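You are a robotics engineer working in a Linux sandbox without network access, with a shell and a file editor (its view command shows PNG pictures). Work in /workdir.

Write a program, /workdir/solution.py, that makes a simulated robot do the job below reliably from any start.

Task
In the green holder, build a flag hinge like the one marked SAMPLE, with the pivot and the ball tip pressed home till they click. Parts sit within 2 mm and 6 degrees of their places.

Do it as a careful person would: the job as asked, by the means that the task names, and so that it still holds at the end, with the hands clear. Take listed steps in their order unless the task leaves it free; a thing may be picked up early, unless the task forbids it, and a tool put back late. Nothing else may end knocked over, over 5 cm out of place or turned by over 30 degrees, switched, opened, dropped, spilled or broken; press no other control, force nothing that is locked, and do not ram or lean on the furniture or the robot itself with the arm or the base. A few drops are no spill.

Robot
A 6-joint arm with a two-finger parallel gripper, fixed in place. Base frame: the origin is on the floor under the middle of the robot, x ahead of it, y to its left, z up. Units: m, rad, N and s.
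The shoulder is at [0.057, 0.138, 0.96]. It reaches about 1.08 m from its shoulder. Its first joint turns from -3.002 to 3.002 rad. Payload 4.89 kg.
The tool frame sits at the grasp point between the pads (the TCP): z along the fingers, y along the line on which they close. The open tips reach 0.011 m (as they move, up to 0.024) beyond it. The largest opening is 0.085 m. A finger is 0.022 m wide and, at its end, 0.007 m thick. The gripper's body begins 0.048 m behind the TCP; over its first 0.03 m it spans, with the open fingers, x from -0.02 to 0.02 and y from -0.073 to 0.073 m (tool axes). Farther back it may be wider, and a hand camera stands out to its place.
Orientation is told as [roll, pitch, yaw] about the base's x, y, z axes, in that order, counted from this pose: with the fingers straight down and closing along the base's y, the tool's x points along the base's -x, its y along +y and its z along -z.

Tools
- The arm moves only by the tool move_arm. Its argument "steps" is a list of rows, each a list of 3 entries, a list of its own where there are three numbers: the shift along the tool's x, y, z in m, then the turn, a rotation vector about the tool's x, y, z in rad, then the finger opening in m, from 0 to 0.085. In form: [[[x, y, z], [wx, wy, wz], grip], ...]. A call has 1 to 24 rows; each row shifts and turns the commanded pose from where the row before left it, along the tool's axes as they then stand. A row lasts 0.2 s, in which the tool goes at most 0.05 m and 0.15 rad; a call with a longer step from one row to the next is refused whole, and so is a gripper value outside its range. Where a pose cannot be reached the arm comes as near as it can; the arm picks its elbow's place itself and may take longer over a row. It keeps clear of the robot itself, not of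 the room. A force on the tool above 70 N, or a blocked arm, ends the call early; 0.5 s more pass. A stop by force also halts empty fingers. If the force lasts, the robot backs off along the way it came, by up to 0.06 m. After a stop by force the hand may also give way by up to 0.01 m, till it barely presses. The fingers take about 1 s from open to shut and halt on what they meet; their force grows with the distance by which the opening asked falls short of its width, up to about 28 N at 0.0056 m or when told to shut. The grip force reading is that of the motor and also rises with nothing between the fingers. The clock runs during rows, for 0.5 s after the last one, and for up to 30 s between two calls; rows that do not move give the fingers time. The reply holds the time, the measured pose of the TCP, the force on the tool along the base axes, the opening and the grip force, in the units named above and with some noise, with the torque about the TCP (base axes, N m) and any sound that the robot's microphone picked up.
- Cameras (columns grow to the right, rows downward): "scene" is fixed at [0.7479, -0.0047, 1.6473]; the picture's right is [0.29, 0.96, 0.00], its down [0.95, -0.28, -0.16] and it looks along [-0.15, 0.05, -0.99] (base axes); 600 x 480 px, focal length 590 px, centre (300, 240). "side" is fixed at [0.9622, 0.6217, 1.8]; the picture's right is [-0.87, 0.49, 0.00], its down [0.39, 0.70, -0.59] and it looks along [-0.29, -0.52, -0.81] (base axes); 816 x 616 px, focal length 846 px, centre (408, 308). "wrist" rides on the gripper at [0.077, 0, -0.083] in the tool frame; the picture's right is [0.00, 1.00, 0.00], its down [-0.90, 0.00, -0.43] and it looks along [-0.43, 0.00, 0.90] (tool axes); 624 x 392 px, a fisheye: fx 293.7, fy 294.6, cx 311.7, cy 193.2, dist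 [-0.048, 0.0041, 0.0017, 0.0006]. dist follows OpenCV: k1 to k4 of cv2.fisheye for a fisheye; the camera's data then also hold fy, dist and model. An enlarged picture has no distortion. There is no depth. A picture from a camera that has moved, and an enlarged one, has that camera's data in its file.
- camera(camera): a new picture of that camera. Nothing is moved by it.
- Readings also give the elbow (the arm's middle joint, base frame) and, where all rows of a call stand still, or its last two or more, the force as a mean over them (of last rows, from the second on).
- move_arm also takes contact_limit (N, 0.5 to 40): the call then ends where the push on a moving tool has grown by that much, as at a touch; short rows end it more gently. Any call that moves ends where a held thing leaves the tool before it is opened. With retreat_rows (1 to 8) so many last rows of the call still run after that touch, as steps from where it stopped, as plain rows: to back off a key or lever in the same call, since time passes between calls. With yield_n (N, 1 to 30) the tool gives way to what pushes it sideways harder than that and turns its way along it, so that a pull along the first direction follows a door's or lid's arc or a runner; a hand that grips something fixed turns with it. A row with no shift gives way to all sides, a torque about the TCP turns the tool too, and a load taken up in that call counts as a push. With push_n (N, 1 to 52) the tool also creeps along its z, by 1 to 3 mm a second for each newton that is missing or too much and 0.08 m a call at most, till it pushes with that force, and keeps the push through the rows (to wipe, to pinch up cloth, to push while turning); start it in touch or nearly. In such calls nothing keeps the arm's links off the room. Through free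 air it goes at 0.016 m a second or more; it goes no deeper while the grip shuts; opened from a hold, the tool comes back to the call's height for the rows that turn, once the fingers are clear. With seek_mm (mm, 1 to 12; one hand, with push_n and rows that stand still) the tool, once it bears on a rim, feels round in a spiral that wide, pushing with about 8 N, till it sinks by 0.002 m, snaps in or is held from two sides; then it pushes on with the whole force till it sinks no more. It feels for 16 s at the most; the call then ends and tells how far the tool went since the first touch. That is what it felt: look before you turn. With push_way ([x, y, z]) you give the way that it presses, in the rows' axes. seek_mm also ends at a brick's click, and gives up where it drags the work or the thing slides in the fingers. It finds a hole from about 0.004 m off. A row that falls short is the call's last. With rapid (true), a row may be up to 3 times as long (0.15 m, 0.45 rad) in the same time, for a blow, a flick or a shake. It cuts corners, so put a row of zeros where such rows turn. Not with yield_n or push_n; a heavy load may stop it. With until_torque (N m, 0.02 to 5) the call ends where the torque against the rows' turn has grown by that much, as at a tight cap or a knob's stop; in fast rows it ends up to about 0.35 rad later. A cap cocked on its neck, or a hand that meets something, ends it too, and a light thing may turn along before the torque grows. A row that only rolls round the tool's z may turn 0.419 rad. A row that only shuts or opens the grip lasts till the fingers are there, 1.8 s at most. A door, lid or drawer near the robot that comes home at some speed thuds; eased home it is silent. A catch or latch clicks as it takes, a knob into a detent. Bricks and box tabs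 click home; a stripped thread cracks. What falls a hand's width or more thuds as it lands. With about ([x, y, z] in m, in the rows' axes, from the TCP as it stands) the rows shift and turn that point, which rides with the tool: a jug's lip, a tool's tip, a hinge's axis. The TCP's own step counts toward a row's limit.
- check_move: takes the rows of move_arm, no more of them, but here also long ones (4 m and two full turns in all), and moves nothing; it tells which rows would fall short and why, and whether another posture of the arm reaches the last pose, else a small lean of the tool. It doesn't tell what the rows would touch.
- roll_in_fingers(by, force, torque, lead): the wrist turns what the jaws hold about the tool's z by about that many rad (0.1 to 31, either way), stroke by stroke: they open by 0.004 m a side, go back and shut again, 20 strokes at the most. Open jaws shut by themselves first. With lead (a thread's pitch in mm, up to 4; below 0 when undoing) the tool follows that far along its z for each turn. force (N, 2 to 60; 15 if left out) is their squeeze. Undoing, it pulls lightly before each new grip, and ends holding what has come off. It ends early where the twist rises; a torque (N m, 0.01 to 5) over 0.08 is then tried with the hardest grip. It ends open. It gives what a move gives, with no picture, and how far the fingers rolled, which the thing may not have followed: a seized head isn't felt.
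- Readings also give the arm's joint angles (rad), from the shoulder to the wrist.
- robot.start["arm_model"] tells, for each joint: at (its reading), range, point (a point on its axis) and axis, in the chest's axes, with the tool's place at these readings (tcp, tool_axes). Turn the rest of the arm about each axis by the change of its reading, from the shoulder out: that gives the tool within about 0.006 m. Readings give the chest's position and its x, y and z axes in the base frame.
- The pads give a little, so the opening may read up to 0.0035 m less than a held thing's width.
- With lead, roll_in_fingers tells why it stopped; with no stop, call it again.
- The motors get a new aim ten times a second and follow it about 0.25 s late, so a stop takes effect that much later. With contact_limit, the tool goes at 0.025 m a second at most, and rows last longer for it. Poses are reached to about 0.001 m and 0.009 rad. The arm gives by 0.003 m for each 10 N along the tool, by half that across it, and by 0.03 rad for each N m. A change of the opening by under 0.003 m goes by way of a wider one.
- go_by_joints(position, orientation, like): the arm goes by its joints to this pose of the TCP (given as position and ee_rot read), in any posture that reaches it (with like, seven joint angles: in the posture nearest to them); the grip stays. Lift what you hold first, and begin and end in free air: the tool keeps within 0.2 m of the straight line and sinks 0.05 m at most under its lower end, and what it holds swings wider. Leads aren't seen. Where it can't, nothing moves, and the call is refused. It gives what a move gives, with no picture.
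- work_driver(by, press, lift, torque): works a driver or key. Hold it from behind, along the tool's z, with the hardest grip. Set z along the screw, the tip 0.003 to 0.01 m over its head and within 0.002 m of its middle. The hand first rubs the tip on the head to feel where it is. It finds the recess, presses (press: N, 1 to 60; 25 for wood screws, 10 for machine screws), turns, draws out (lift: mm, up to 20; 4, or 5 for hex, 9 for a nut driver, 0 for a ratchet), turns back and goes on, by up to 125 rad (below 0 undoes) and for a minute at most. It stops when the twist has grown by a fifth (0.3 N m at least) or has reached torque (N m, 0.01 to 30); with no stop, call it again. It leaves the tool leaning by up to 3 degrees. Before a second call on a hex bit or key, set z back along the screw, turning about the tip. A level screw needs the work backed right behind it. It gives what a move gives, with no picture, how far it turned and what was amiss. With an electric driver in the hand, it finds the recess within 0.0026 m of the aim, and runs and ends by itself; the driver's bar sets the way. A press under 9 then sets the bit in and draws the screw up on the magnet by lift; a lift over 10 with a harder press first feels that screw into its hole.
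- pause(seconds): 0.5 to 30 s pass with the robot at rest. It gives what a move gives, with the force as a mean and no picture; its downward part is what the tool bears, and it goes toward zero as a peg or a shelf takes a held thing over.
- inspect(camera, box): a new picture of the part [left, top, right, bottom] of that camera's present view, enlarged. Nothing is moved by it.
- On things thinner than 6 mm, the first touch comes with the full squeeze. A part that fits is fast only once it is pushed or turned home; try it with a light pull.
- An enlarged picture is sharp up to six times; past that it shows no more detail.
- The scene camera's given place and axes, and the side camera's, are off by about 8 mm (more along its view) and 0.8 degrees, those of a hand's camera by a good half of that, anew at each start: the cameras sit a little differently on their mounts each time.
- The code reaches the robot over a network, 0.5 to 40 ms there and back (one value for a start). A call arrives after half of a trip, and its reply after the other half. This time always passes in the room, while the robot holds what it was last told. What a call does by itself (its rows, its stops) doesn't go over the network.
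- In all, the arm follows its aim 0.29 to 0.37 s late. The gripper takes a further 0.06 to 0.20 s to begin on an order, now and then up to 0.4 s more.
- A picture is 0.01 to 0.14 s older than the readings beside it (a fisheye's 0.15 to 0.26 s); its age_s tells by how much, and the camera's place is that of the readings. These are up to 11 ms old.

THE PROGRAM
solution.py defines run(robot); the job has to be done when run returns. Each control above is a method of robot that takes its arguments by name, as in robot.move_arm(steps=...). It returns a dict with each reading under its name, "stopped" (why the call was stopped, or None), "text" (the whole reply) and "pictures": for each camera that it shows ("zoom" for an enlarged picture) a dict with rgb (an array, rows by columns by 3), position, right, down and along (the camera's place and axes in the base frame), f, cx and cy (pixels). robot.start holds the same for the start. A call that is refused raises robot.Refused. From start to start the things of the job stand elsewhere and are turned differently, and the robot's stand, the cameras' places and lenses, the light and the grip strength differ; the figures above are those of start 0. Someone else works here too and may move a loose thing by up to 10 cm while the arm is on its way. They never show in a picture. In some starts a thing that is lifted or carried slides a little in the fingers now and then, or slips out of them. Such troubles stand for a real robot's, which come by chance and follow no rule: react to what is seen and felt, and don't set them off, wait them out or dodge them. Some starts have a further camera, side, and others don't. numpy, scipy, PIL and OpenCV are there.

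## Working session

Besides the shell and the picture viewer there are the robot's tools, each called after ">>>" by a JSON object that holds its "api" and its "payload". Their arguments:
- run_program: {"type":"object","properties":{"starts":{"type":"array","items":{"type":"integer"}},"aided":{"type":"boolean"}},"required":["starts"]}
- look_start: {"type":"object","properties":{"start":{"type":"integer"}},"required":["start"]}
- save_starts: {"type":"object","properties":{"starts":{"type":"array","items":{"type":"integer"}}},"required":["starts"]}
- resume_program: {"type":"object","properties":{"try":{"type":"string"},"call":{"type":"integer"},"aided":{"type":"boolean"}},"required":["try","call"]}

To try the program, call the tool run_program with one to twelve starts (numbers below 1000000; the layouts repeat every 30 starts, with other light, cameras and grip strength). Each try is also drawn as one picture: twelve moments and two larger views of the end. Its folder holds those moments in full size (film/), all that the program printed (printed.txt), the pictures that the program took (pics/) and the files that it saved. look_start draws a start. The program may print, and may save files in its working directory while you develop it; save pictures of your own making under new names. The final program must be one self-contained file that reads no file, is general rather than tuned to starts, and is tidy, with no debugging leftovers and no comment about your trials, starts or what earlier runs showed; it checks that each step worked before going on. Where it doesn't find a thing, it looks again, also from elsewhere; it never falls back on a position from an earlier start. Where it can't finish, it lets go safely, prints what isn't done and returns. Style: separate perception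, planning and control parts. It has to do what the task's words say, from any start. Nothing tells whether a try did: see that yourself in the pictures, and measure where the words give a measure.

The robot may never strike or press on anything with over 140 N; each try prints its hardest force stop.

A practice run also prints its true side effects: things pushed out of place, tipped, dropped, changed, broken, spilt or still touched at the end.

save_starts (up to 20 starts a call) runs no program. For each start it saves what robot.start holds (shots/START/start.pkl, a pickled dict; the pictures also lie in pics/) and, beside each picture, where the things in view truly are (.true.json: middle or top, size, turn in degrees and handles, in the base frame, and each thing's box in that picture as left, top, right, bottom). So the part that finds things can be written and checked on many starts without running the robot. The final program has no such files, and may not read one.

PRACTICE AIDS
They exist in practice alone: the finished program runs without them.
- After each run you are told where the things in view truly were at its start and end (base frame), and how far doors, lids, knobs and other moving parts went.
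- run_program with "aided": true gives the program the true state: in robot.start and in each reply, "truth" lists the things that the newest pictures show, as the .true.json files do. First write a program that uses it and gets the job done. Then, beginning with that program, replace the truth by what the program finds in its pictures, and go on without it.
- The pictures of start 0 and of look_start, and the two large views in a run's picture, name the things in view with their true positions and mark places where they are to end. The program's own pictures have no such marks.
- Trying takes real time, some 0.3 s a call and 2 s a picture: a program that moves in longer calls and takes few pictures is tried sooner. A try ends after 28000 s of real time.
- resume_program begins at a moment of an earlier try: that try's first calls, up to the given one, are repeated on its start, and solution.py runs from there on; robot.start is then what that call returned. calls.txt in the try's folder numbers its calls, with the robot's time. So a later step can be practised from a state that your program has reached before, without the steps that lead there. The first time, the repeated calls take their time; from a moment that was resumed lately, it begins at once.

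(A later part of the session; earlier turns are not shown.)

View /workdir/pics/a.png

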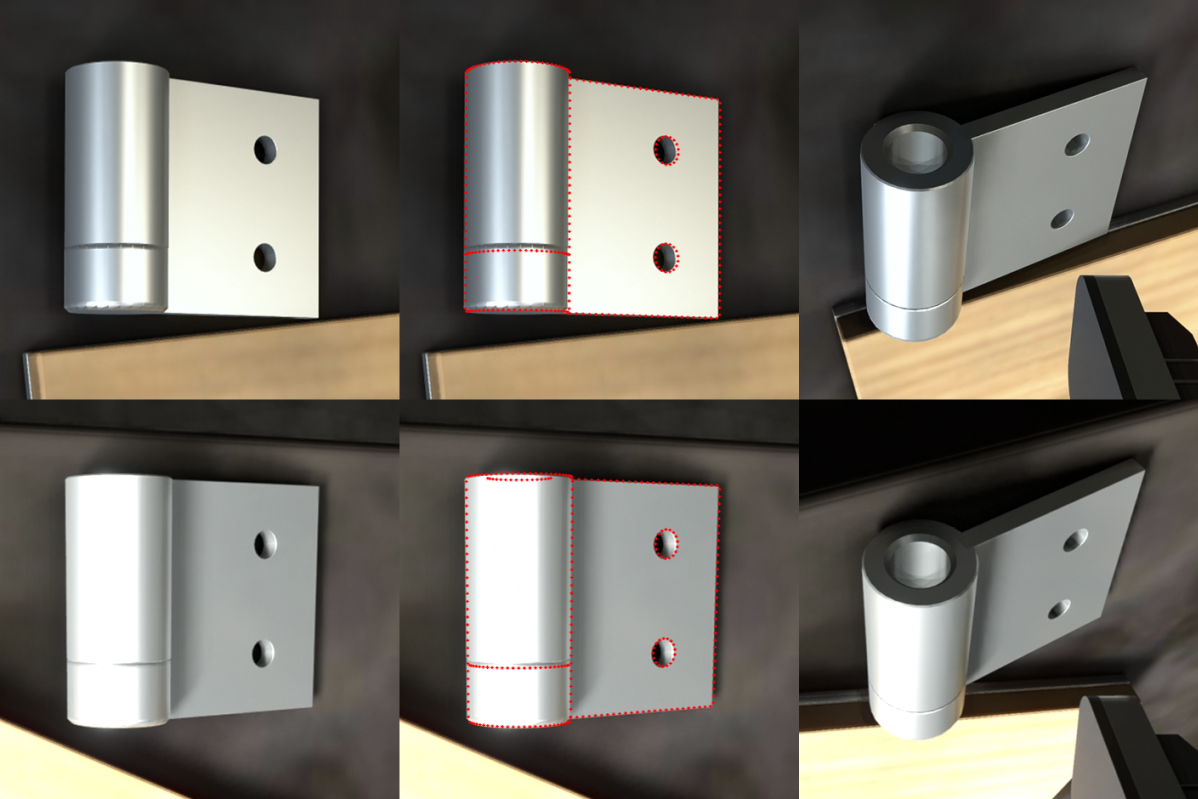

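```bash
cd /workdir/dev; cat mk.sh; wc -l s0*.py; cat s06_job.py
```

```text
#!/bin/bash
# usage: mk.sh [extra files]  -> solution.py
cd /workdir/dev; cat s[0-9][0-9]_*.py "$@" > ../solution.py
   293 s00_head.py
   133 s01_models.py
   282 s02_fit.py
   367 s03_find.py
   451 s04_plan.py
   121 s05_arm.py
   485 s06_job.py
  2132 total

# ======================================================================================
# The job
# ======================================================================================

USUAL_BENCH = 0.75      # where the search for the bench top begins
PATIENCE = 12           # how many mishaps with one part it takes to give up
SWEEPS = ((0.83, 0.38), (0.72, 0.38), (0.87, 0.3))     # distance from the robot, height of the hand
LEAF_TOLERANCE = np.radians(2.5)


class Job:
    """Keeps track of what stands where, and builds the hinge part by part."""

    def __init__(self, robot):
        self.arm = Arm(robot)
        self.eyes = Eyes(robot, self.arm)
        self.height = USUAL_BENCH
        self.holder = None
        self.fixtures = []      # the holder and the sample
        self.loose = []         # boards, and parts that are not built in yet
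        self.built = []         # the hinge so far, from the bottom up
        self.held = None        # the part in the hand, in the tool frame
        self.taken = False      # whether the next part has been in the hand,
        self.felt = False       # and whether it was felt to go into its place
        self.surveys = 0
        self.first_views = []   # the bench when it was first looked over,
        self.first_found = []   # and the loose things on it then
        self.searched = []      # where close looks were taken since a part was last picked up

    def things(self, without=None):
        return [body for body in (*self.fixtures, *self.loose, *self.built) if body is not without]

    def room(self, without=None):
        return Room(self.height, self.things(without))

    def go(self, tool):
        opening = self.arm.opening if self.held else self.arm.order
        self.arm.travel(plan_way(self.room(), self.arm.aim, tool, opening, self.held))

    def rise_to(self, height):
        """Lifts the hand, with what it holds, to a height above the bench."""
        self.arm.rise(self.height + height - lowest(self.arm.tool, self.arm.opening, self.held))

    def look_at(self, point, radius, yaw, lean):
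        self.go(plan_view(self.room(), point, yaw, 0.22, lean, floor=0.125))
        return self.eyes.look(point, radius)

    # ---- finding things ----

    def overview(self, bearing, distance, height):
        """A view of the bench from above, at a bearing and a distance from the robot."""
        point = distance * level(bearing) + self.height * EZ
        self.go(aimed(point - 0.07 * level(bearing) + height * EZ, bearing))
        return self.eyes.look(point, 0.225)

    def find_holder(self, distance, height):
        """Sweeps the bench from above until the holder is found."""
        views = []
        for bearing in (0, -0.25, 0.25, 0.5, -0.5, 0.75, -0.75, 1.0, -1.0, 1.25, -1.25):
            views.append(self.overview(bearing, distance, height))
            layers = Layers(views[-3:], 0.85 * level(bearing) + self.height * EZ, 0.35)
            holder = surest(borne_out(views, layers.guesses(HOLDER, 3), [], 0.4))
            if holder and len(views) > 1:
                return holder
        raise Trouble("the green holder was not found")

    def calibrate(self, holder):
        """Measures the holder and the camera's mount from several sides."""
        out, room = heading(holder.at), Room(self.height, [])
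        views, holders = [], []
        for yaw, lean, aside in ((0, -0.3, 0), (0, 0.3, 0.25), (1.3, 0, -0.3), (2.4, -0.2, 0.2),
                                 (-1.3, 0, 0.3), (-2.4, -0.2, -0.2)):
            self.go(plan_view(room, holder.middle, out + yaw, 0.3, lean, aside, floor=0.18))
            view = self.eyes.look(holder.middle, 0.07)
            guess = best_shift([view], holder, lattice((0.02, 0.02, 0.008), 1.3 * MM, view.eye[:3, :3]))
            seen = fit([view], guess, Doubt(0.01, 0.03))
            if seen.quality > 0.45:
                views.append(view)
                holders.append(seen)
        if len(views) < 4:
            raise Trouble("the holder could not be measured")
        self.holder = calibrate(views, holders, self.eyes.mount)
        self.height = self.holder.at[2] - HOLDER_FLOOR * MM
        self.fixtures = [self.holder]

    def missing(self):
        """The shapes that should be lying about and have not been found, the plainest first."""
        order = [PARTS_BOARD, PEG_BOARD, LONG, SHORT, PIVOT, RACE, WASHER, TIP]
        shapes = [PARTS_BOARD, PEG_BOARD, *(shape for shape, _ in HINGE[len(self.built):])]
        for body in self.loose:
            shapes.remove(body.shape)
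        return sorted(shapes, key=order.index)

    def look_closer(self, hint):
        """The part that is near a hint, in whatever pose close views from three sides show it."""
        self.searched.append(hint.middle)
        centre, half = np.array([*hint.middle[:2], self.height]), hint.radius + 0.035
        views, others = [], self.things()
        for side in (-0.9, 0, 0.9):
            with contextlib.suppress(NoWay):
                views.append(self.look_at(hint.middle, half, heading(centre) + side, -0.1))
        if len(views) < 2:
            return None
        guesses = Layers(views, centre, half, self.first_views).poses(hint.shape, 12, others)
        found = surest(borne_out(views, guesses, others, 0.35, self.first_views))
        found = found and find_again(views, found, others)
        if found is None or found.skin()[:, 2].min() < self.height - 3.5 * MM:
            return None
        return found if found.shape not in SMALL or found.quality > 0.62 else None

    def promise(self, hint):
        """How much a hint is worth a close look; less for each that was taken there before."""
        looks = sum(np.linalg.norm(hint.middle - spot) < 0.03 for spot in self.searched)
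        return hint.quality - 0.06 * looks

    def find(self, shape, views, layers):
        """A missing thing: at its usual place, at its first one, or wherever else it shows."""
        others, enough = self.things(), 0.55 if shape in ROUND else 0.42
        usual = [place for board in self.loose if board.shape is PARTS_BOARD
                 for place in places_on(views, board, shape, others)]
        found = surest(borne_out(views, usual, others, 0.5))
        if found:
            return found
        first = [body for body in self.first_found if body.shape is shape]
        guesses = layers.guesses(shape, 8, others)
        elsewhere = 0.7 if first and shape in PARTS else enough
        found = surest(borne_out(views, first, others, enough + 0.1)
                       + borne_out(views, guesses, others, elsewhere, self.first_views))
        if shape is PIVOT and usual:    # it may be caught askew in the mouth of its socket
            with contextlib.suppress(NoWay):
                found = found or self.look_over(usual[0])
        for hint in sorted(guesses, key=self.promise, reverse=True)[:2 if shape in PARTS else 0]:
            found = found or self.look_closer(hint)
        return found

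    def search(self, views):
        """Adds the missing things that the views show."""
        centre = self.holder.at - 0.06 * level(heading(self.holder.at)) - HOLDER_FLOOR * MM * EZ
        layers = Layers(views, centre, np.abs(self.holder.pose[:2, :2]) @ [0.58, 0.3], self.first_views)
        if len(self.fixtures) == 1 and not self.first_views:
            sample = surest(borne_out(views, layers.guesses(SAMPLE, 6), self.fixtures, 0.4))
            self.fixtures += [sample] if sample else []
        for shape in self.missing():
            found = self.find(shape, views, layers)
            self.loose += [found] if found else []

    def take_stock(self):
        """Looks over the bench until the boards and the loose parts are all found."""
        out, views = heading(self.holder.at), []
        for distance, height in SWEEPS:
            self.surveys += 1
            bearings = out + np.array([-0.56, -0.33, -0.11, 0.11, 0.33]) + 0.11 * (self.surveys % 2 == 0)
            if heading(self.arm.tool[:3, 3]) > out:
                bearings = bearings[::-1]
            views += [self.overview(bearing, distance, height) for bearing in bearings]
            self.search(views)
            if not self.missing():
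                if not self.first_views:
                    self.first_views = views[:5]
                    self.first_found = [Body(body.shape, body.pose) for body in self.loose]
                return

    # ---- checking the hinge ----

    def next_seat(self):
        return seat_of(self.holder, *HINGE[len(self.built)])

    def count_in(self, seat):
        self.built.append(seat)
        self.taken = self.felt = False

    def look_over(self, seat):
        """The part that is at or over a seat, in two slanted views; else None."""
        out = heading(self.holder.pose[:3, 1] * np.sign(self.holder.pose[:3, 1] @ self.holder.at))
        sides = (0.7, -0.7) if self.arm.tool[:3, 1] @ level(out) < 0 else (-0.7, 0.7)
        point = seat.middle + 0.02 * EZ
        views = [self.look_at(point, seat.radius + 0.04, out + side, -0.25) for side in sides]
        others = [body for body in self.things()
                  if body.shape is not seat.shape or gap(body.pose, seat.pose)[0] > 0]
        return find_over(views, seat, others)

    def has_clicked(self):
        """Whether one snap joint more has been heard to take than the hinge has so far."""
        return self.arm.clicks > sum(body.shape in PRESSED for body in self.built)

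    def review(self):
        """Looks whether the next part is in the hinge, and presses it home if it needs that.

        A part that is caught over its seat counts as loose again.
        """
        seat = self.next_seat()
        seen = self.look_over(seat)
        done = seen and is_over(seen, seat, 3 * MM)
        if seat.shape in PRESSED:
            if seen and is_over(seen, seat, 8 * MM) and not self.has_clicked():
                self.press_home(seen)
                seen = self.look_over(seat)
            done = self.has_clicked() or (seen and is_over(seen, seat, 2 * MM))
        if done:
            self.count_in(seat)
        elif seen:
            self.loose.append(seen)
            self.felt = False

    def true_up(self):
        """Sees to it that the long wing's leaf lies opposite the short one."""
        index = [shape for shape, _ in HINGE].index(LONG)
        seat = seat_of(self.holder, *HINGE[index])
        for _ in range(4):
            seen = self.look_over(seat)
            if seen is None:
                raise Trouble("the long wing is not seen in the hinge")
            if angle_between(seen.pose[:3, 0], seat.pose[:3, 0]) < LEAF_TOLERANCE:
                self.built[index] = seat
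                return
            self.built[index] = Body(LONG, pose(frame(EZ, seen.pose[:3, 0]), seat.at))
            self.swing(self.built[index], seat)
            self.built[index] = seat
        raise Trouble("the long wing does not stay opposite the short one")

    # ---- picking up ----

    def check_surroundings(self, view):
        """Follows small shifts of the loose things in a view; larger ones call for a new survey."""
        for body in self.loose:
            skin = body.skin()
            if np.mean(view.inside(view.project(skin)) & view.unhidden(skin, ())) > 0.7:
                seen = find_again([view], body, self.things(without=body))
                if seen is None:
                    raise Trouble(f"the {body.shape.name} is not where it was")
                if np.hypot(*(seen.middle - body.middle)[:2]) > 2.5 * MM:
                    body.pose = shifted(seen.pose, (body.middle - seen.middle) * EZ)

    def locate(self, part, views):
        """Adds a close view of a part to the views, and measures the part in them."""
        views.append(self.eyes.look(part.middle, part.radius + 0.008))
        others = self.things(without=part)
        seen = find_again(views, part, others)
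        if seen is None or rated(views[-1:], seen, others).evidence < -20:
            seen = find_again(views[-1:], part, others)
        if seen is None:
            raise Trouble(f"the {part.shape.name} is not where it was")
        sunk = self.room(part).floor(seen.at) - seen.at[2] if is_flat(seen) else 0
        part.pose = shifted(seen.pose, max(sunk, 0) * EZ)

    def stand_off(self, part, grasp, clear):
        """Brings the hand over a part, with the fingers out of the camera's way if there is room."""
        tool, wide = standoff(part, grasp, clear), min(grasp.opening + 0.02, WIDEST)
        self.arm.order = wide if self.room().admits(tool, wide, 3 * MM) else grasp.opening
        self.go(tool)

    def approach(self, part, goal):
        """Comes up to a part, measures it on the way, and returns a grasp and a place for it."""
        grasp, place = plan_handling(self.room(part), self.holder, part, goal, self.arm.aim)
        planned_for, views = part.pose, []
        self.stand_off(part, grasp, 0.08)
        self.check_surroundings(self.eyes.look(part.middle, 0.1))
        self.locate(part, views)
        distance, angle = gap(part.pose, planned_for)
        if grasp.snug or distance > 4 * MM or angle > 0.15:
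            grasp, place = plan_handling(self.room(part), self.holder, part, goal, self.arm.aim)
        self.stand_off(part, grasp, 0.012)
        self.locate(part, views)
        return grasp, place

    def pick_up(self, part, grasp):
        """Takes hold of a part and lifts it off whatever it sits on."""
        self.arm.order = grasp.opening
        higher = max(self.room(part).top(part.middle) - part.skin()[:, 2].max(), 0)
        tool, before = part.pose @ grasp.tool, standoff(part, grasp, higher + 0.004)
        self.arm.move(before)
        tips = finger_reach(grasp.opening) * EZ
        self.arm.align(tips, carry(before, tips), (0.45 if grasp.snug else 0.7) * MM)
        length, beyond = (tool[:3, 3] - self.arm.tool[:3, 3]) @ tool[:3, 2], 2.5 * MM * grasp.snug
        if self.arm.creep(tool[:3, 2], length + beyond, 5) - beyond > 2 * MM:
            raise Trouble(f"the fingers met something beside the {part.shape.name}")
        self.arm.grip(0)
        self.taken = True
        fits = grasp.rough or -4 * MM < self.arm.opening - grasp.width < 2.5 * MM
        if not (fits and self.arm.holds_something):
            raise Trouble(f"the fingers missed the {part.shape.name}")
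        self.loose = [body for body in self.loose if body is not part]
        self.held, gripped = part.within(inverse(self.arm.tool)), self.arm.opening
        self.searched = []
        self.arm.shift(max(self.room().top(part.at) + 0.012 - part.at[2], 0.035) * EZ, 0.01)
        if self.arm.opening < gripped - 2 * MM and not grasp.rough:
            self.let_down()
            raise Trouble(f"the {part.shape.name} has slid in the fingers")

    # ---- setting down ----

    def measure_held(self):
        body = self.held.within(self.arm.tool)
        seen = find_held(self.eyes.look(body.middle, body.radius + 0.02), self.held)
        if seen is None:
            raise Trouble(f"the {body.shape.name} is not seen in the fingers")
        self.held = seen

    def line_up(self, place, offset, measured):
        """Brings the held part to just over a place; returns the pose that it is to take there."""
        shape, opening = self.held.shape, self.arm.opening + 0.01
        for attempt in range(5):
            _, target = plan_placing(self.room(), self.held, opening, place, self.arm.aim)
            if target is None:
                break
            rise = place.entry - Body(shape, target).skin()[:, 2].min()
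            hover = shifted(target, (rise + HOVER) * EZ) @ inverse(self.held.pose)
            distance, angle = gap(self.arm.tool, hover)
            if (measured or attempt) and distance < 0.012 and angle < 0.12:
                over = shifted(target, (rise + 0.004) * EZ + offset)
                self.arm.move(over @ inverse(self.held.pose))
                self.arm.align(self.held.at, over[:3, 3], (0.35 if shape is SHORT else 0.5) * MM)
                return target
            self.go(hover)
            self.measure_held()
        raise Trouble(f"there is no way to set the {shape.name} down")

    def set_down(self, place):
        """Lowers the held part until it is at its place, and lifts it for a new try if it catches."""
        shape = self.held.shape
        for attempt, nudge in enumerate((0, 0, 1.2, -1.2, 2.2, -2.2)):
            offset = nudge * MM * unit(self.arm.tool[:3, 0] * [1, 1, 0])
            if shape is SHORT:
                offset = (nudge / 3 - 0.6) * MM * self.holder.pose[:3, 0]
            target = self.line_up(place, offset, measured=attempt > 0)
            start = self.arm.tool[2, 3]
            length = start - letting_go(self.held, target, self.arm.opening + 0.01)[2, 3]
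            beyond = 0 if shape in RINGS else 4 * MM
            left = self.arm.creep(-EZ, length + beyond, 5) - beyond
            if left < (8 if shape in PRESSED else 2) * MM:
                return Body(shape, target)
            self.arm.shift((start + HOVER - 0.004 - self.arm.tool[2, 3]) * EZ, 0.01)
            self.measure_held()
        raise Trouble(f"the {shape.name} does not go into its place")

    def press(self, forces):
        """Pushes down, ever harder, until a little after the click or until the fingers slide on."""
        start = self.arm.tool[2, 3]
        for force in forces:
            clicked = self.has_clicked()
            self.arm.push(-EZ, force, 6)
            if clicked or self.arm.tool[2, 3] < start - 9 * MM:
                break
        self.arm.push(-EZ, 2, 4)

    def press_home(self, part):
        """Presses on top of a part in the hinge with the shut fingers."""
        top = np.array([*self.holder.at[:2], part.skin()[:, 2].max()])
        tips = finger_reach(0) * EZ
        self.arm.order = 0
        self.go(aimed(top + 0.025 * EZ + tips, heading(top)))
        self.arm.align(tips, top + 0.015 * EZ, 0.6 * MM)
        if self.arm.creep(-EZ, self.arm.tool[2, 3] - tips[2] - top[2] + 4 * MM, 5) > MM:
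            self.press((10, 15, 20, 25, 30, 30))
        self.arm.rise(0.03)
        self.arm.grip(0.03)

    def swing(self, wing, seat):
        """Takes the long wing's leaf between the fingers and turns it about the pivot to its seat."""
        grip = min((aimed(LEAF_GRIP * MM + finger_reach(0) * EZ, yaw) for yaw in (0, np.pi)),
                   key=lambda tool: abs(roll(seat.pose @ tool)))
        self.arm.order = 0.024
        self.go(shifted(wing.pose @ grip, 0.05 * EZ))
        if self.arm.creep(-EZ, 0.05, 5) > 3 * MM:
            raise Trouble("the fingers met something beside the long wing's leaf")
        self.arm.grip(0.006)
        self.arm.travel([[between(wing.pose, seat.pose, share) @ grip for share in np.linspace(0, 1, 12)]])
        self.arm.grip(0.016)
        self.arm.shift(0.05 * EZ)

    def release(self, body):
        """Opens the fingers a little and draws them up until they are clear of the part."""
        self.arm.grip(self.arm.opening + 0.01)
        self.held = None
        top = max(body.skin()[:, 2].max(), self.room().top(body.at))
        self.arm.shift(max(top + 0.012 - lowest(self.arm.tool, self.arm.opening), 0.02) * EZ)

    def let_down(self):
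        """Lowers the held part, however it hangs, until it rests on something, and lets it go."""
        self.arm.creep(-EZ, lowest(self.arm.tool, self.arm.opening) - self.height, 3)
        self.release(self.held.within(self.arm.tool))

    def put_aside(self, spot=None):
        """Lets the held part down on a free spot of the bench; turned as it is, if no spot is given."""
        body, room = self.held.within(self.arm.tool), self.room()
        spot = spot or place_on_bench(room, self.holder, body.shape, [body.pose[:3, :3]], body.middle, True)
        _, target = plan_placing(room, self.held, self.arm.opening + 0.01, spot, self.arm.aim)
        if target is not None:
            self.go(shifted(target, HOVER * EZ) @ inverse(self.held.pose))
        self.let_down()

    def add_next(self):
        """Takes the next part to the hinge, or to a spot from which it can be taken there."""
        seat = self.next_seat()
        if self.felt and seat.shape in self.missing():
            self.count_in(seat)     # it went in, and it is nowhere else
            return
        parts = [body for body in self.loose if body.shape is seat.shape]
        if not parts:
            raise Trouble(f"the {seat.shape.name} was not found")
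        part, goal = max(parts, key=lambda body: body.at[2]), place_in_hinge(seat, self.holder.at[2])
        grasp, place = self.approach(part, goal)
        self.pick_up(part, grasp)
        if grasp.rough:
            self.put_aside(place)
            raise Trouble(f"the {seat.shape.name} had to be laid in the open first")
        placed = self.set_down(place)
        self.felt = place is goal
        if self.felt and seat.shape in PRESSED:
            self.press((8, 12, 15, 15))
        self.release(placed)
        if place is not goal:
            self.loose.append(placed)
            return
        self.review()
        if self.felt:
            raise Trouble(f"the {seat.shape.name} is not seen in the hinge")

    # ---- the whole ----

    def clear_hand(self):
        """Sets down what the hand still holds, opens it, and draws it up out of the way."""
        if self.held and self.arm.holds_something:
            try:
                self.arm.rise(0.02)
                self.put_aside()
            except Trouble:
                self.arm.creep(-EZ, lowest(self.arm.tool, self.arm.opening) - self.height, 3)
        self.held = None
        self.arm.grip(max(self.arm.opening + 0.01, 0.03))
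        self.rise_to(0.14)

    def take_bearings(self, attempt):
        """Frees the hand and finds out where everything is now."""
        self.clear_hand()
        self.loose = []
        if self.holder is None:
            self.arm.grip(WIDEST)
            self.calibrate(self.find_holder(*SWEEPS[attempt % len(SWEEPS)]))
        elif self.taken:
            self.review()
        if len(self.built) < len(HINGE):
            self.take_stock()

    def build(self):
        for _ in range(3 * len(HINGE)):
            if len(self.built) == len(HINGE):
                self.true_up()
                return
            self.add_next()
        raise Trouble("the parts do not stay in their places")

    def do(self):
        """Builds the hinge, looking anew after each mishap; returns whether it is finished."""
        mishaps = []        # how many parts were built in at each
        while mishaps.count(len(self.built)) < PATIENCE:
            try:
                self.take_bearings(len(mishaps))
                self.build()
                return True
            except Trouble as trouble:
                print(f"Mishap: {trouble}.")
                mishaps.append(len(self.built))
        return False

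    def withdraw(self):
        try:
            self.clear_hand()
            self.rise_to(0.25)
        except Trouble as trouble:
            print(f"The hand could not be drawn back: {trouble}.")


def run(robot):
    job = Job(robot)
    try:
        finished = job.do()
    finally:
        job.withdraw()
    if finished:
        print("The hinge is built.")
    else:
        left = [shape.name for shape, _ in HINGE[len(job.built):]]
        print(f"Not done: fitting the {', '.join(left)}." if left else "Not done: truing up the long wing.")
```

```bash
cd /workdir/dev; cat s00_head.py s01_models.py; cat s05_arm.py
```

```text
"""Builds a flag hinge in the green holder.

From the bottom up the hinge is: short wing, pivot (pressed home), washer, ball race, washer,
long wing (its leaf opposite the short one) and ball tip (pressed home).

The file has five parts: geometry and part models, perception, planning, control, and the job.
Lengths are in metres; a pose is a 4 x 4 matrix in the robot's base frame.
"""
import contextlib
import functools
import itertools

import cv2
import numpy as np
from scipy import ndimage
from scipy.optimize import least_squares
from scipy.spatial.transform import Rotation

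MM = 1e-3
EX, EY, EZ = np.eye(3)


class Trouble(Exception):
    """A step did not work out; the caller may look again and retry."""


class NoWay(Trouble):
    """A move could not be planned; nothing has moved."""


# ======================================================================================
# Geometry and part models
# ======================================================================================

def unit(v):
    v = np.asarray(v, float)
    return v / np.maximum(np.linalg.norm(v, axis=-1, keepdims=True), 1e-12)


def turn(vector):
    """Rotation matrix of a rotation vector."""
    return cv2.Rodrigues(np.array(vector, float))[0]


def turn_vector(rotation):
    return Rotation.from_matrix(rotation).as_rotvec()


def pose(rotation=None, at=(0, 0, 0)):
    out = np.eye(4)
    if rotation is not None:
        out[:3, :3] = rotation
    out[:3, 3] = at
    return out


def inverse(p):
    return pose(p[:3, :3].T, -p[:3, :3].T @ p[:3, 3])


def carry(p, points):
    """The points, given in the frame p, in the frame that p is given in."""
    return np.asarray(points, float) @ p[:3, :3].T + p[:3, 3]


def shifted(p, by):
    return pose(p[:3, :3], p[:3, 3] + by)


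def frame(z, x):
    """Rotation with this z axis whose x axis is as near to x as can be."""
    z = unit(z)
    x = unit(np.asarray(x, float) - z * np.dot(x, z))
    return np.column_stack([x, np.cross(z, x), z])


def level(angle):
    return np.array([np.cos(angle), np.sin(angle), 0.0])


def heading(v):
    return float(np.arctan2(v[1], v[0]))


def angle_between(a, b):
    return float(np.arccos(np.clip(np.dot(unit(a), unit(b)), -1, 1)))


def tilt(p):
    return angle_between(p[:3, 2], EZ)


def gap(a, b):
    """Distance and angle between two poses."""
    return (float(np.linalg.norm(a[:3, 3] - b[:3, 3])),
            float(np.linalg.norm(turn_vector(a[:3, :3].T @ b[:3, :3]))))


def between(a, b, share):
    rotation = a[:3, :3] @ turn(share * turn_vector(a[:3, :3].T @ b[:3, :3]))
    return pose(rotation, a[:3, 3] + share * (b[:3, 3] - a[:3, 3]))


class Shape:
    """A rigid thing in its own frame, described in millimetres.

    It holds sampled edges with the normals of the faces that meet there, turned surfaces whose
    outlines depend on the viewpoint, and convex solids for hiding edges and keeping clear.
    """

    def __init__(self, name, spacing=1.5):
        self.name = name
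        self.spacing = spacing
        self.edges = np.zeros((0, 4, 3))    # point, tangent and two face normals
        self.sharp = np.zeros(0, bool)      # a rounded edge shows only as an outline
        self.cones = []                     # r0, z0, r1, z1 about the z axis
        self.balls = []                     # radius, height of the centre
        self.solids = []                    # outward normals, offsets, centre, bounding radius
        self.skin = np.zeros((0, 3))        # points spread over the surface

    def _add_edges(self, points, tangents, first, second, sharp=True):
        self.sharp = np.append(self.sharp, [sharp] * len(points))
        rows = np.broadcast_arrays(points * MM, unit(tangents), unit(first), unit(second))
        self.edges = np.concatenate([self.edges, np.stack(rows, axis=1)])

    def _add_solid(self, normals, offsets, skin):
        centre = (skin.min(0) + skin.max(0)) / 2
        radius = np.linalg.norm(skin - centre, axis=1).max()
        self.solids.append((np.array(normals, float), np.array(offsets, float) * MM,
                            centre * MM, radius * MM))
        self.skin = np.concatenate([self.skin, skin * MM])

    def line(self, a, b, first, second):
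        a, b = np.array(a, float), np.array(b, float)
        count = max(2, round(np.linalg.norm(b - a) / self.spacing))
        share = (np.arange(count)[:, None] + 0.5) / count
        self._add_edges(a + share * (b - a), b - a, first, second)
        return self

    def circle(self, radius, centre, first, second, axis=EZ, sharp=True):
        """A round edge; the face normals are given as (outward, along the axis)."""
        count = max(10, round(2 * np.pi * radius / (0.7 * self.spacing)))
        angles = (np.arange(count) + 0.5) * 2 * np.pi / count
        out = np.column_stack([np.cos(angles), np.sin(angles), 0 * angles]) @ frame(axis, EX).T
        self._add_edges(np.array(centre, float) + radius * out, np.cross(axis, out),
                        first[0] * out + first[1] * axis, second[0] * out + second[1] * axis, sharp)
        return self

    def rod(self, radius, z0, z1, x=0.0, y=0.0):
        """A solid cylinder along z."""
        out = np.array([level(a) for a in np.arange(16) * np.pi / 8])
        heights = np.linspace(z0, z1, int((z1 - z0) / 6) + 2)
        skin = np.concatenate([radius * out + [x, y, z] for z in heights])
        self._add_solid([*out, EZ, -EZ], [*(radius + out @ [x, y, 0]), z1, -z0], skin)
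        return self

    def block(self, xs, ys, zs):
        """A solid box."""
        axes = [np.linspace(a, b, int((b - a) / 6) + 2) for a, b in (xs, ys, zs)]
        grid = np.stack(np.meshgrid(*axes), -1).reshape(-1, 3)
        low, high = np.array([xs, ys, zs], float).T
        outer = (np.isclose(grid, low) | np.isclose(grid, high)).any(axis=1)
        self._add_solid([*np.eye(3), *-np.eye(3)], [*high, *-low], grid[outer])
        return self

    def box(self, xs, ys, zs, without=()):
        """A solid box with its edges, less those of the faces named like '-z' in without."""
        spans = np.array([xs, ys, zs], float)
        for i, j in ((0, 1), (0, 2), (1, 2)):
            for u, v in itertools.product((0, 1), repeat=2):
                if {"-+"[u] + "xyz"[i], "-+"[v] + "xyz"[j]} & set(without):
                    continue
                ends = spans.T.copy()
                ends[:, i], ends[:, j] = spans[i, u], spans[j, v]
                self.line(*ends, np.eye(3)[i] * (2 * u - 1), np.eye(3)[j] * (2 * v - 1))
        return self.block(xs, ys, zs)

    def turned(self, profile, rounded=False):
        """The edges and outlines of a profile of (radius, z), run with the material on its left."""
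        profile = np.array(profile, float)
        steps = np.diff(profile, axis=0)
        normals = unit(np.column_stack([steps[:, 1], -steps[:, 0]]))
        for i in range(1, len(profile) - 1):
            first, second = normals[i - 1:i + 1]
            sharp = not rounded or min(first[0], second[0]) < 0.5
            self.circle(profile[i, 0], (0, 0, profile[i, 1]), first, second, sharp=sharp)
        for i, step in enumerate(steps):
            if step[1] > 2.5:
                self.cones.append(np.concatenate(profile[i:i + 2]) * MM)
        return self

    def ball(self, radius, z):
        self.balls.append((radius * MM, z * MM))
        out = unit([d for d in itertools.product((-1, 0, 1), repeat=3) if any(d)])
        self._add_solid(out, 0.96 * radius + out[:, 2] * z, radius * out + [0, 0, z])
        return self

    def bounds(self):
        """The middle of the finished shape and its radius about that."""
        middle = (self.skin.min(0) + self.skin.max(0)) / 2
        return middle, float(np.linalg.norm(self.skin - middle, axis=1).max())

    def outline(self, eye):
        """Points and tangents of the edges and outlines that face an eye in the shape's frame."""
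        rays = unit(eye - self.edges[:, 0])
        faces = np.einsum("ij,ikj->ik", rays, self.edges[:, 2:])
        facing = (faces.max(axis=1) > 0.06) & (self.sharp | (faces.min(axis=1) < 0))
        points, tangents = [self.edges[facing, 0]], [self.edges[facing, 1]]
        away, bearing = np.hypot(eye[0], eye[1]), heading(eye)
        for r0, z0, r1, z1 in self.cones:
            grazing = r0 + (r1 - r0) * (eye[2] - z0) / (z1 - z0)
            if abs(grazing) < 0.95 * away:
                count = max(2, round((z1 - z0) / MM / self.spacing))
                share = (np.arange(count)[:, None] + 0.5) / count
                for side in (-1, 1):
                    out = level(bearing + side * np.arccos(grazing / away))
                    a, b = r0 * out + z0 * EZ, r1 * out + z1 * EZ
                    points.append(a + share * (b - a))
                    tangents.append(np.tile(unit(b - a), (count, 1)))
        for radius, z in self.balls:
            ray = eye - z * EZ
            sine = radius / np.linalg.norm(ray)
            axes = frame(ray, np.cross(ray, [0.3, 0.5, 0.1]))
            angles = np.arange(0, 2 * np.pi, 0.7 * self.spacing * MM / radius)
            out = np.column_stack([np.cos(angles), np.sin(angles)]) @ axes[:, :2].T
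            points.append(z * EZ + radius * (sine * axes[:, 2] + np.sqrt(1 - sine ** 2) * out))
            tangents.append(np.cross(axes[:, 2], out))
        return np.concatenate(points), np.concatenate(tangents)

    def hides(self, points, eye, shrink):
        """Which points the solids, made smaller by shrink, hide from the eye (own frame)."""
        hidden = np.zeros(len(points), bool)
        rays = eye - points
        for normals, offsets, centre, radius in self.solids:
            if (normals @ eye - offsets).max() < 12 * MM:
                continue    # the camera's own housing
            near = np.flatnonzero(np.linalg.norm(np.cross(unit(rays), centre - points), axis=1) < radius)
            room = offsets - shrink - points[near] @ normals.T
            rate = rays[near] @ normals.T
            limit = room / np.where(np.abs(rate) < 1e-12, 1e-12, rate)
            enter = np.where(rate <= -1e-12, limit, 0).max(axis=1, initial=0)
            leave = np.where(rate > -1e-12, limit, 1).min(axis=1, initial=1)
            hidden[near[enter < leave]] = True
        return hidden

    def distance(self, points):
        """Lower bound of each point's distance from the solids (own frame); negative inside."""
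        return np.min([(points @ n.T - d).max(axis=1) for n, d, _, _ in self.solids], axis=0)


class Body:
    """A shape at a pose.

    If it was fitted to pictures, so many points of its outline should be visible in them, and
    its quality is the share of those at which they do show an edge.
    """

    def __init__(self, shape, where, quality=0.0, visible=0):
        self.shape, self.pose, self.quality, self.visible = shape, where, quality, visible

    @property
    def evidence(self):
        """How much the pictures speak for this pose; parts that it would hide count for nothing."""
        return (self.quality - 0.4) * self.visible

    @property
    def at(self):
        return self.pose[:3, 3]

    @property
    def middle(self):
        return carry(self.pose, self.shape.bounds[0])

    @property
    def radius(self):
        return self.shape.bounds[1]

    def skin(self):
        return carry(self.pose, self.shape.skin)

    def distance(self, points):
        return self.shape.distance(carry(inverse(self.pose), points))

    def turned(self, vector, about):
        """The body turned by a rotation vector about a point, both given in its own frame."""
        rotation = turn(vector)
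        return Body(self.shape, self.pose @ pose(rotation, about - rotation @ about))

    def within(self, outer):
        """The body, given in the frame outer, in the frame that outer is given in."""
        return Body(self.shape, outer @ self.pose, self.quality, self.visible)


KNUCKLE = 46            # height of a wing's knuckle, mm
BORE_FLOOR = 12         # height of the bottom of the short wing's blind bore, mm
PIVOT_LENGTH = 105
BOARD_TOP = 10          # thickness of the wooden boards, mm
HOLDER_FLOOR = 8        # thickness of the holder's base, mm
HOLDER_WALL = 16


def wing_shape(name, length, leaf, holes, blind):
    """Knuckle along z from its lower end, leaf along x."""
    mouth = [(6.25, KNUCKLE), (5.25, KNUCKLE - 1), (5.25, KNUCKLE - 2)]
    foot = [(0, 0)] if blind else [(r, KNUCKLE - z) for r, z in mouth[::-1]]
    shape = Shape(name).turned([*foot, (10, 0), (10, KNUCKLE), *mouth]).rod(10, 0, KNUCKLE)
    shape.box((10, length), (-2, 2), leaf, without=["-x"])
    for (x, z), side in itertools.product(holes, (-1, 1)):
        shape.circle(2.9, (x, 2 * side, z), (0, side), (0, side), EY)
    if blind:
        shape.circle(10, (0, 0, BORE_FLOOR - 1), (1, 0), (1, 0))
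    return shape


def ring_shape(name, radius, height):
    profile = [(5.25, 1), (5.8, 0), (radius, 0), (radius, height), (5.8, height), (5.25, height - 1)]
    return Shape(name, 1.0).turned(profile).rod(radius, 0, height)


def pivot_shape():
    shape = Shape("pivot").turned([(0, 0), (3.8, 0), (5, 1.2), (5, 94), (4.3, 95), (0, 95)], rounded=True)
    shape.turned([(3.5, 95), (3.5, 103.7), (2.3, PIVOT_LENGTH), (0, PIVOT_LENGTH)], rounded=True)
    return shape.rod(5, 0, 95).rod(3.5, 95, PIVOT_LENGTH)


def tip_shape():
    shape = Shape("ball tip", 1.0).turned([(3.7, 1), (4.4, 0), (10, 0), (10, 9.7), (8, 11.2)])
    return shape.rod(10, 0, 10).ball(9, 21.3)


def holder_shape():
    """Origin on the floor of the pocket under the knuckle's axis, x along the leaf's slot."""
    shape = Shape("holder", 2.0).box((-41.8, 79.8), (-23.8, 23.8), (-HOLDER_FLOOR, 0))
    wall = (0, HOLDER_WALL + 0.2)
    for side in (-1, 1):
        shape.box((-10.25, 10.25), sorted((12.4 * side, 18 * side)), wall, without=["-z"])
        shape.box((22.3, 48.4), sorted((4.35 * side, 18 * side)), wall, without=["-z"])
        shape.box(sorted((19 + 31.5 * side, 19 + 37 * side)), (-18, 18), wall, without=["-z"])
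        for x0, x1 in ((-18, 10), (22, 56)):
            shape.line((x0, 18 * side, 0), (x1, 18 * side, 0), side * EY, side * EY)
        shape.line((19 + 37 * side, -18, 0), (19 + 37 * side, 18, 0), side * EX, side * EX)
        bolt = [[19 + 50.1 * side, 0, 4] + 6.1 * level(np.pi * (2 * i + 1) / 6) for i in range(7)]
        for a, b in itertools.pairwise(bolt):
            shape.line(a, b, EZ, EZ)
        shape.rod(6, 0, 4, x=19 + 50.1 * side)
    return shape


RING_PEGS = [(-46, -22, 20), (0, -22, 20), (46, -22, 20)]     # seats on the parts board, mm
PIVOT_SOCKET = (-35, 27, BOARD_TOP)


def parts_board_shape():
    shape = Shape("parts board", 3.0).box((-70, 70), (-50, 50), (0, BOARD_TOP), without=["-z"])
    shape.box((-50, -20), (12, 42), (BOARD_TOP, 45.3), without=["-z"])
    for x, y, z in RING_PEGS:
        shape.rod(7, BOARD_TOP, z, x, y)
    return shape


def peg_board_shape():
    """Origin on the bench under the board's one peg."""
    shape = Shape("peg board", 3.0).box((-97, 27), (-74, 26), (0, BOARD_TOP), without=["-z"])
    return shape.turned([(4.5, BOARD_TOP), (4.5, 36), (0, 36)]).rod(4.5, BOARD_TOP, 36)


def sample_shape():
    """Origin on the bench under the hinge's axis, x along the short wing's leaf."""
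    foot = 30
    shape = Shape("sample", 3.0).box((-80, 57), (-20, 20), (0, foot), without=["-z"])
    shape.turned([(10, foot), (10, foot + 116), (8, foot + 117.5)]).rod(10, foot, foot + 116)
    shape.box((10, 48), (-2, 2), (foot, foot + 46), without=["-x", "-z"])
    shape.box((-78, -10), (-2, 2), (foot + 64, foot + 102), without=["+x"])
    return shape.ball(9, foot + 127.3)


SHORT = wing_shape("short wing", 48, (0, KNUCKLE), [(34.2, 12), (34.2, 34)], blind=True)
LONG = wing_shape("long wing", 78, (4, 42), [(30.2, 23), (64.4, 13), (64.4, 33)], blind=False)
WASHER = ring_shape("washer", 9.85, 3)
RACE = ring_shape("ball race", 10, 7.6)
PIVOT = pivot_shape()
TIP = tip_shape()
HOLDER = holder_shape()
PARTS_BOARD = parts_board_shape()
PEG_BOARD = peg_board_shape()
SAMPLE = sample_shape()
WINGS = (SHORT, LONG)
RINGS = (WASHER, RACE)
SMALL = (*RINGS, TIP)
ROUND = (*SMALL, PIVOT)
PRESSED = (PIVOT, TIP)
PARTS = (*WINGS, *ROUND)

# The hinge from the bottom up: each part with the height of its lower end in the holder, mm.
HINGE = [(SHORT, 0), (PIVOT, BORE_FLOOR), (WASHER, 46), (RACE, 49), (WASHER, 57), (LONG, 60),
         (TIP, 107)]

WIDEST = 0.085          # largest finger opening
PAD = 11                # half the width of a finger, mm


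def finger_reach(opening):
    """How far the finger tips stand out beyond the TCP."""
    return np.sqrt(57.15 ** 2 - max(opening / MM / 2 - 6.2, 0) ** 2) * MM - 33.15 * MM


@functools.lru_cache(maxsize=None)
def hand_shape(opening_mm):
    """The gripper with its camera and the last link of the arm, in the tool frame."""
    tip, half = finger_reach(opening_mm * MM) / MM, opening_mm / 2
    shape = Shape("hand")
    for side in (-1, 1):
        def across(inner, outer):
            return sorted((side * inner, side * outer))
        shape.block((-PAD, PAD), across(half, half + 7), (tip - 38, tip))
        shape.block((-8, 8), across(half + 7, half + 13), (tip - 38, tip - 7))
        shape.block((-18, 18), across(half + 2, half + 29), (tip - 56, tip - 38))
    shape.block((-20, 20), (-58 - half * 0.4, 58 + half * 0.4), (-100, -48))
    shape.block((-55, -30), (-16, 16), (-126, -84)).block((38, 101), (-16, 16), (-132, -84))
    return shape.rod(40, -215, -100)


def hand(tool, opening):
    return Body(hand_shape(round(opening / MM)), tool)


# ======================================================================================
# Control: the arm and the gripper
# ======================================================================================

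CREEP = 0.45 * MM       # how far a pushing tool goes through free air, for each row and newton
SCATTER = 0.45 * MM     # how far from its aim the tool comes to rest
GIVE = 0.3 * MM         # how far the arm gives for each newton along the tool
TOUCH = 5               # a force on the tool that neither a part's weight nor noise explains, N


class Arm:
    """Moves the tool by poses in the base frame, and keeps the newest readings.

    Rows count from the pose that the motors were last told, the aim, and every move ends a
    little off it by chance. So the aim is tracked apart from the measured pose of the tool.
    """

    def __init__(self, robot):
        self.robot = robot
        self.heard = ""
        self._read(robot.start)
        self.aim, self.aim_variance = self.tool, SCATTER ** 2
        self.order = min(self.opening, WIDEST)      # the opening that the fingers are told

    def _read(self, reply):
        rotation = Rotation.from_euler("xyz", reply["ee_rot"]).as_matrix() @ FINGERS_DOWN
        self.tool = pose(rotation, reply["position"])
        self.opening = reply["gripper_width"]
        self.force = np.array(reply.get("mean force", reply["force"]))
        short = [f"out of reach in {why}" for key, why in reply.items() if key.startswith("out of reach")]
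        self.stopped = reply["stopped"] or "".join(short)

    def call(self, control, **arguments):
        """Calls one of the robot's controls, and notes what was heard meanwhile."""
        try:
            reply = getattr(self.robot, control)(**arguments)
        except self.robot.Refused as refusal:
            raise Trouble(f"the robot refused a call: {refusal}") from refusal
        self.heard += str(reply.get("heard") or "")
        return reply

    def _track_aim(self, told, pushed):
        """Updates the aim after a call that was to end at the pose told."""
        distance, angle = gap(self.aim, told)
        miss = self.tool[:3, 3] - told[:3, 3]
        twist = gap(self.tool, told)[1]
        share = 1 if twist > 0.025 else 0.3 if angle > 0.004 else 0
        rotation = between(told, self.tool, share)[:3, :3]
        if self.stopped or pushed:
            self.aim, self.aim_variance = pose(rotation, self.tool[:3, 3] - GIVE * self.force), (2 * MM) ** 2
            return
        surprise = max(0, np.linalg.norm(miss) - 1.5 * MM)
        variance = self.aim_variance + (0.2 * MM + 0.006 * distance) ** 2 + surprise ** 2
        share = variance / (variance + SCATTER ** 2) if distance > MM else 0
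        self.aim, self.aim_variance = pose(rotation, told[:3, 3] + share * miss), (1 - share) * variance

    def follow(self, poses, rest=0, **options):
        """Runs through the poses, a row each, then stands for some rows. False if stopped."""
        poses = [self.aim, *poses]
        poses += poses[-1:] * rest
        steps = [inverse(a) @ b for a, b in itertools.pairwise(poses)]
        rows = [[s[:3, 3].tolist(), turn_vector(s[:3, :3]).tolist(), self.order] for s in steps]
        for first in range(0, len(rows), 24):
            self._read(self.call("move_arm", steps=rows[first:first + 24], **options))
            if self.stopped or first + 24 >= len(rows):
                self._track_aim(poses[min(first + 24, len(rows))], "push_n" in options)
                return not self.stopped

    def travel(self, legs):
        """Runs through legs in free air, with a row of rest at each corner."""
        if not self.follow([p for leg in legs for p in leg + leg[-1:]], rest=2):
            raise Trouble(f"the arm was stopped on its way: {self.stopped}")

    def move(self, goal, stride=0.04):
        self.travel([sweep(self.aim, goal, stride)])

    def shift(self, by, stride=0.02):
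        self.move(shifted(self.aim, by), stride)

    def rise(self, by):
        """Goes up by a height, and toward the robot as far as the reach calls for."""
        if by > 0:
            self.move(drawn_in(shifted(self.aim, by * EZ)), 0.02)

    @property
    def holds_something(self):
        return self.order == 0 and self.opening > 1.5 * MM

    def align(self, point, goal, tolerance):
        """Steps up and down until a point in the tool frame stands plumb over the goal."""
        for attempt in range(16):
            if np.linalg.norm(self.force) > TOUCH:
                raise Trouble("the hand touches something where it should be free")
            if np.linalg.norm((goal - carry(self.tool, point))[:2]) < tolerance * (1 + attempt / 12):
                break
            expected = self.aim[:3, 3] + self.tool[:3, :3] @ point
            self.shift(goal - expected + (1 - attempt % 2) * 2 * MM * EZ)

    def push(self, way, force, rows):
        """Creeps along a direction, which keeps the tool's place sideways, and pushes with a force."""
        if not self.follow([], rest=rows, push_n=force, push_way=(way @ self.aim[:3, :3]).tolist()):
            raise Trouble(f"the arm was stopped while pushing: {self.stopped}")

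    def creep(self, way, length, force):
        """Creeps on by a length or until it gets no further; returns what is left of the length."""
        end, left, before = self.tool[:3, 3] @ way + length, length, np.inf
        while left > 0.7 * MM and before - left > 0.4 * MM:
            gentle = force if left > 6 * MM else min(force, 2.5)
            self.push(way, gentle, int(np.clip((left - 2 * MM) / (CREEP * gentle), 2, 20)))
            before, left = left, end - self.tool[:3, 3] @ way
        return left

    @property
    def clicks(self):
        """How many snap joints have been heard to take, less those heard to come apart."""
        return self.heard.count("snap") + self.heard.count("click") - self.heard.count("pop")

    def grip(self, opening):
        self.order = float(np.clip(opening, 0, WIDEST))
        self.follow([], rest=4)
```

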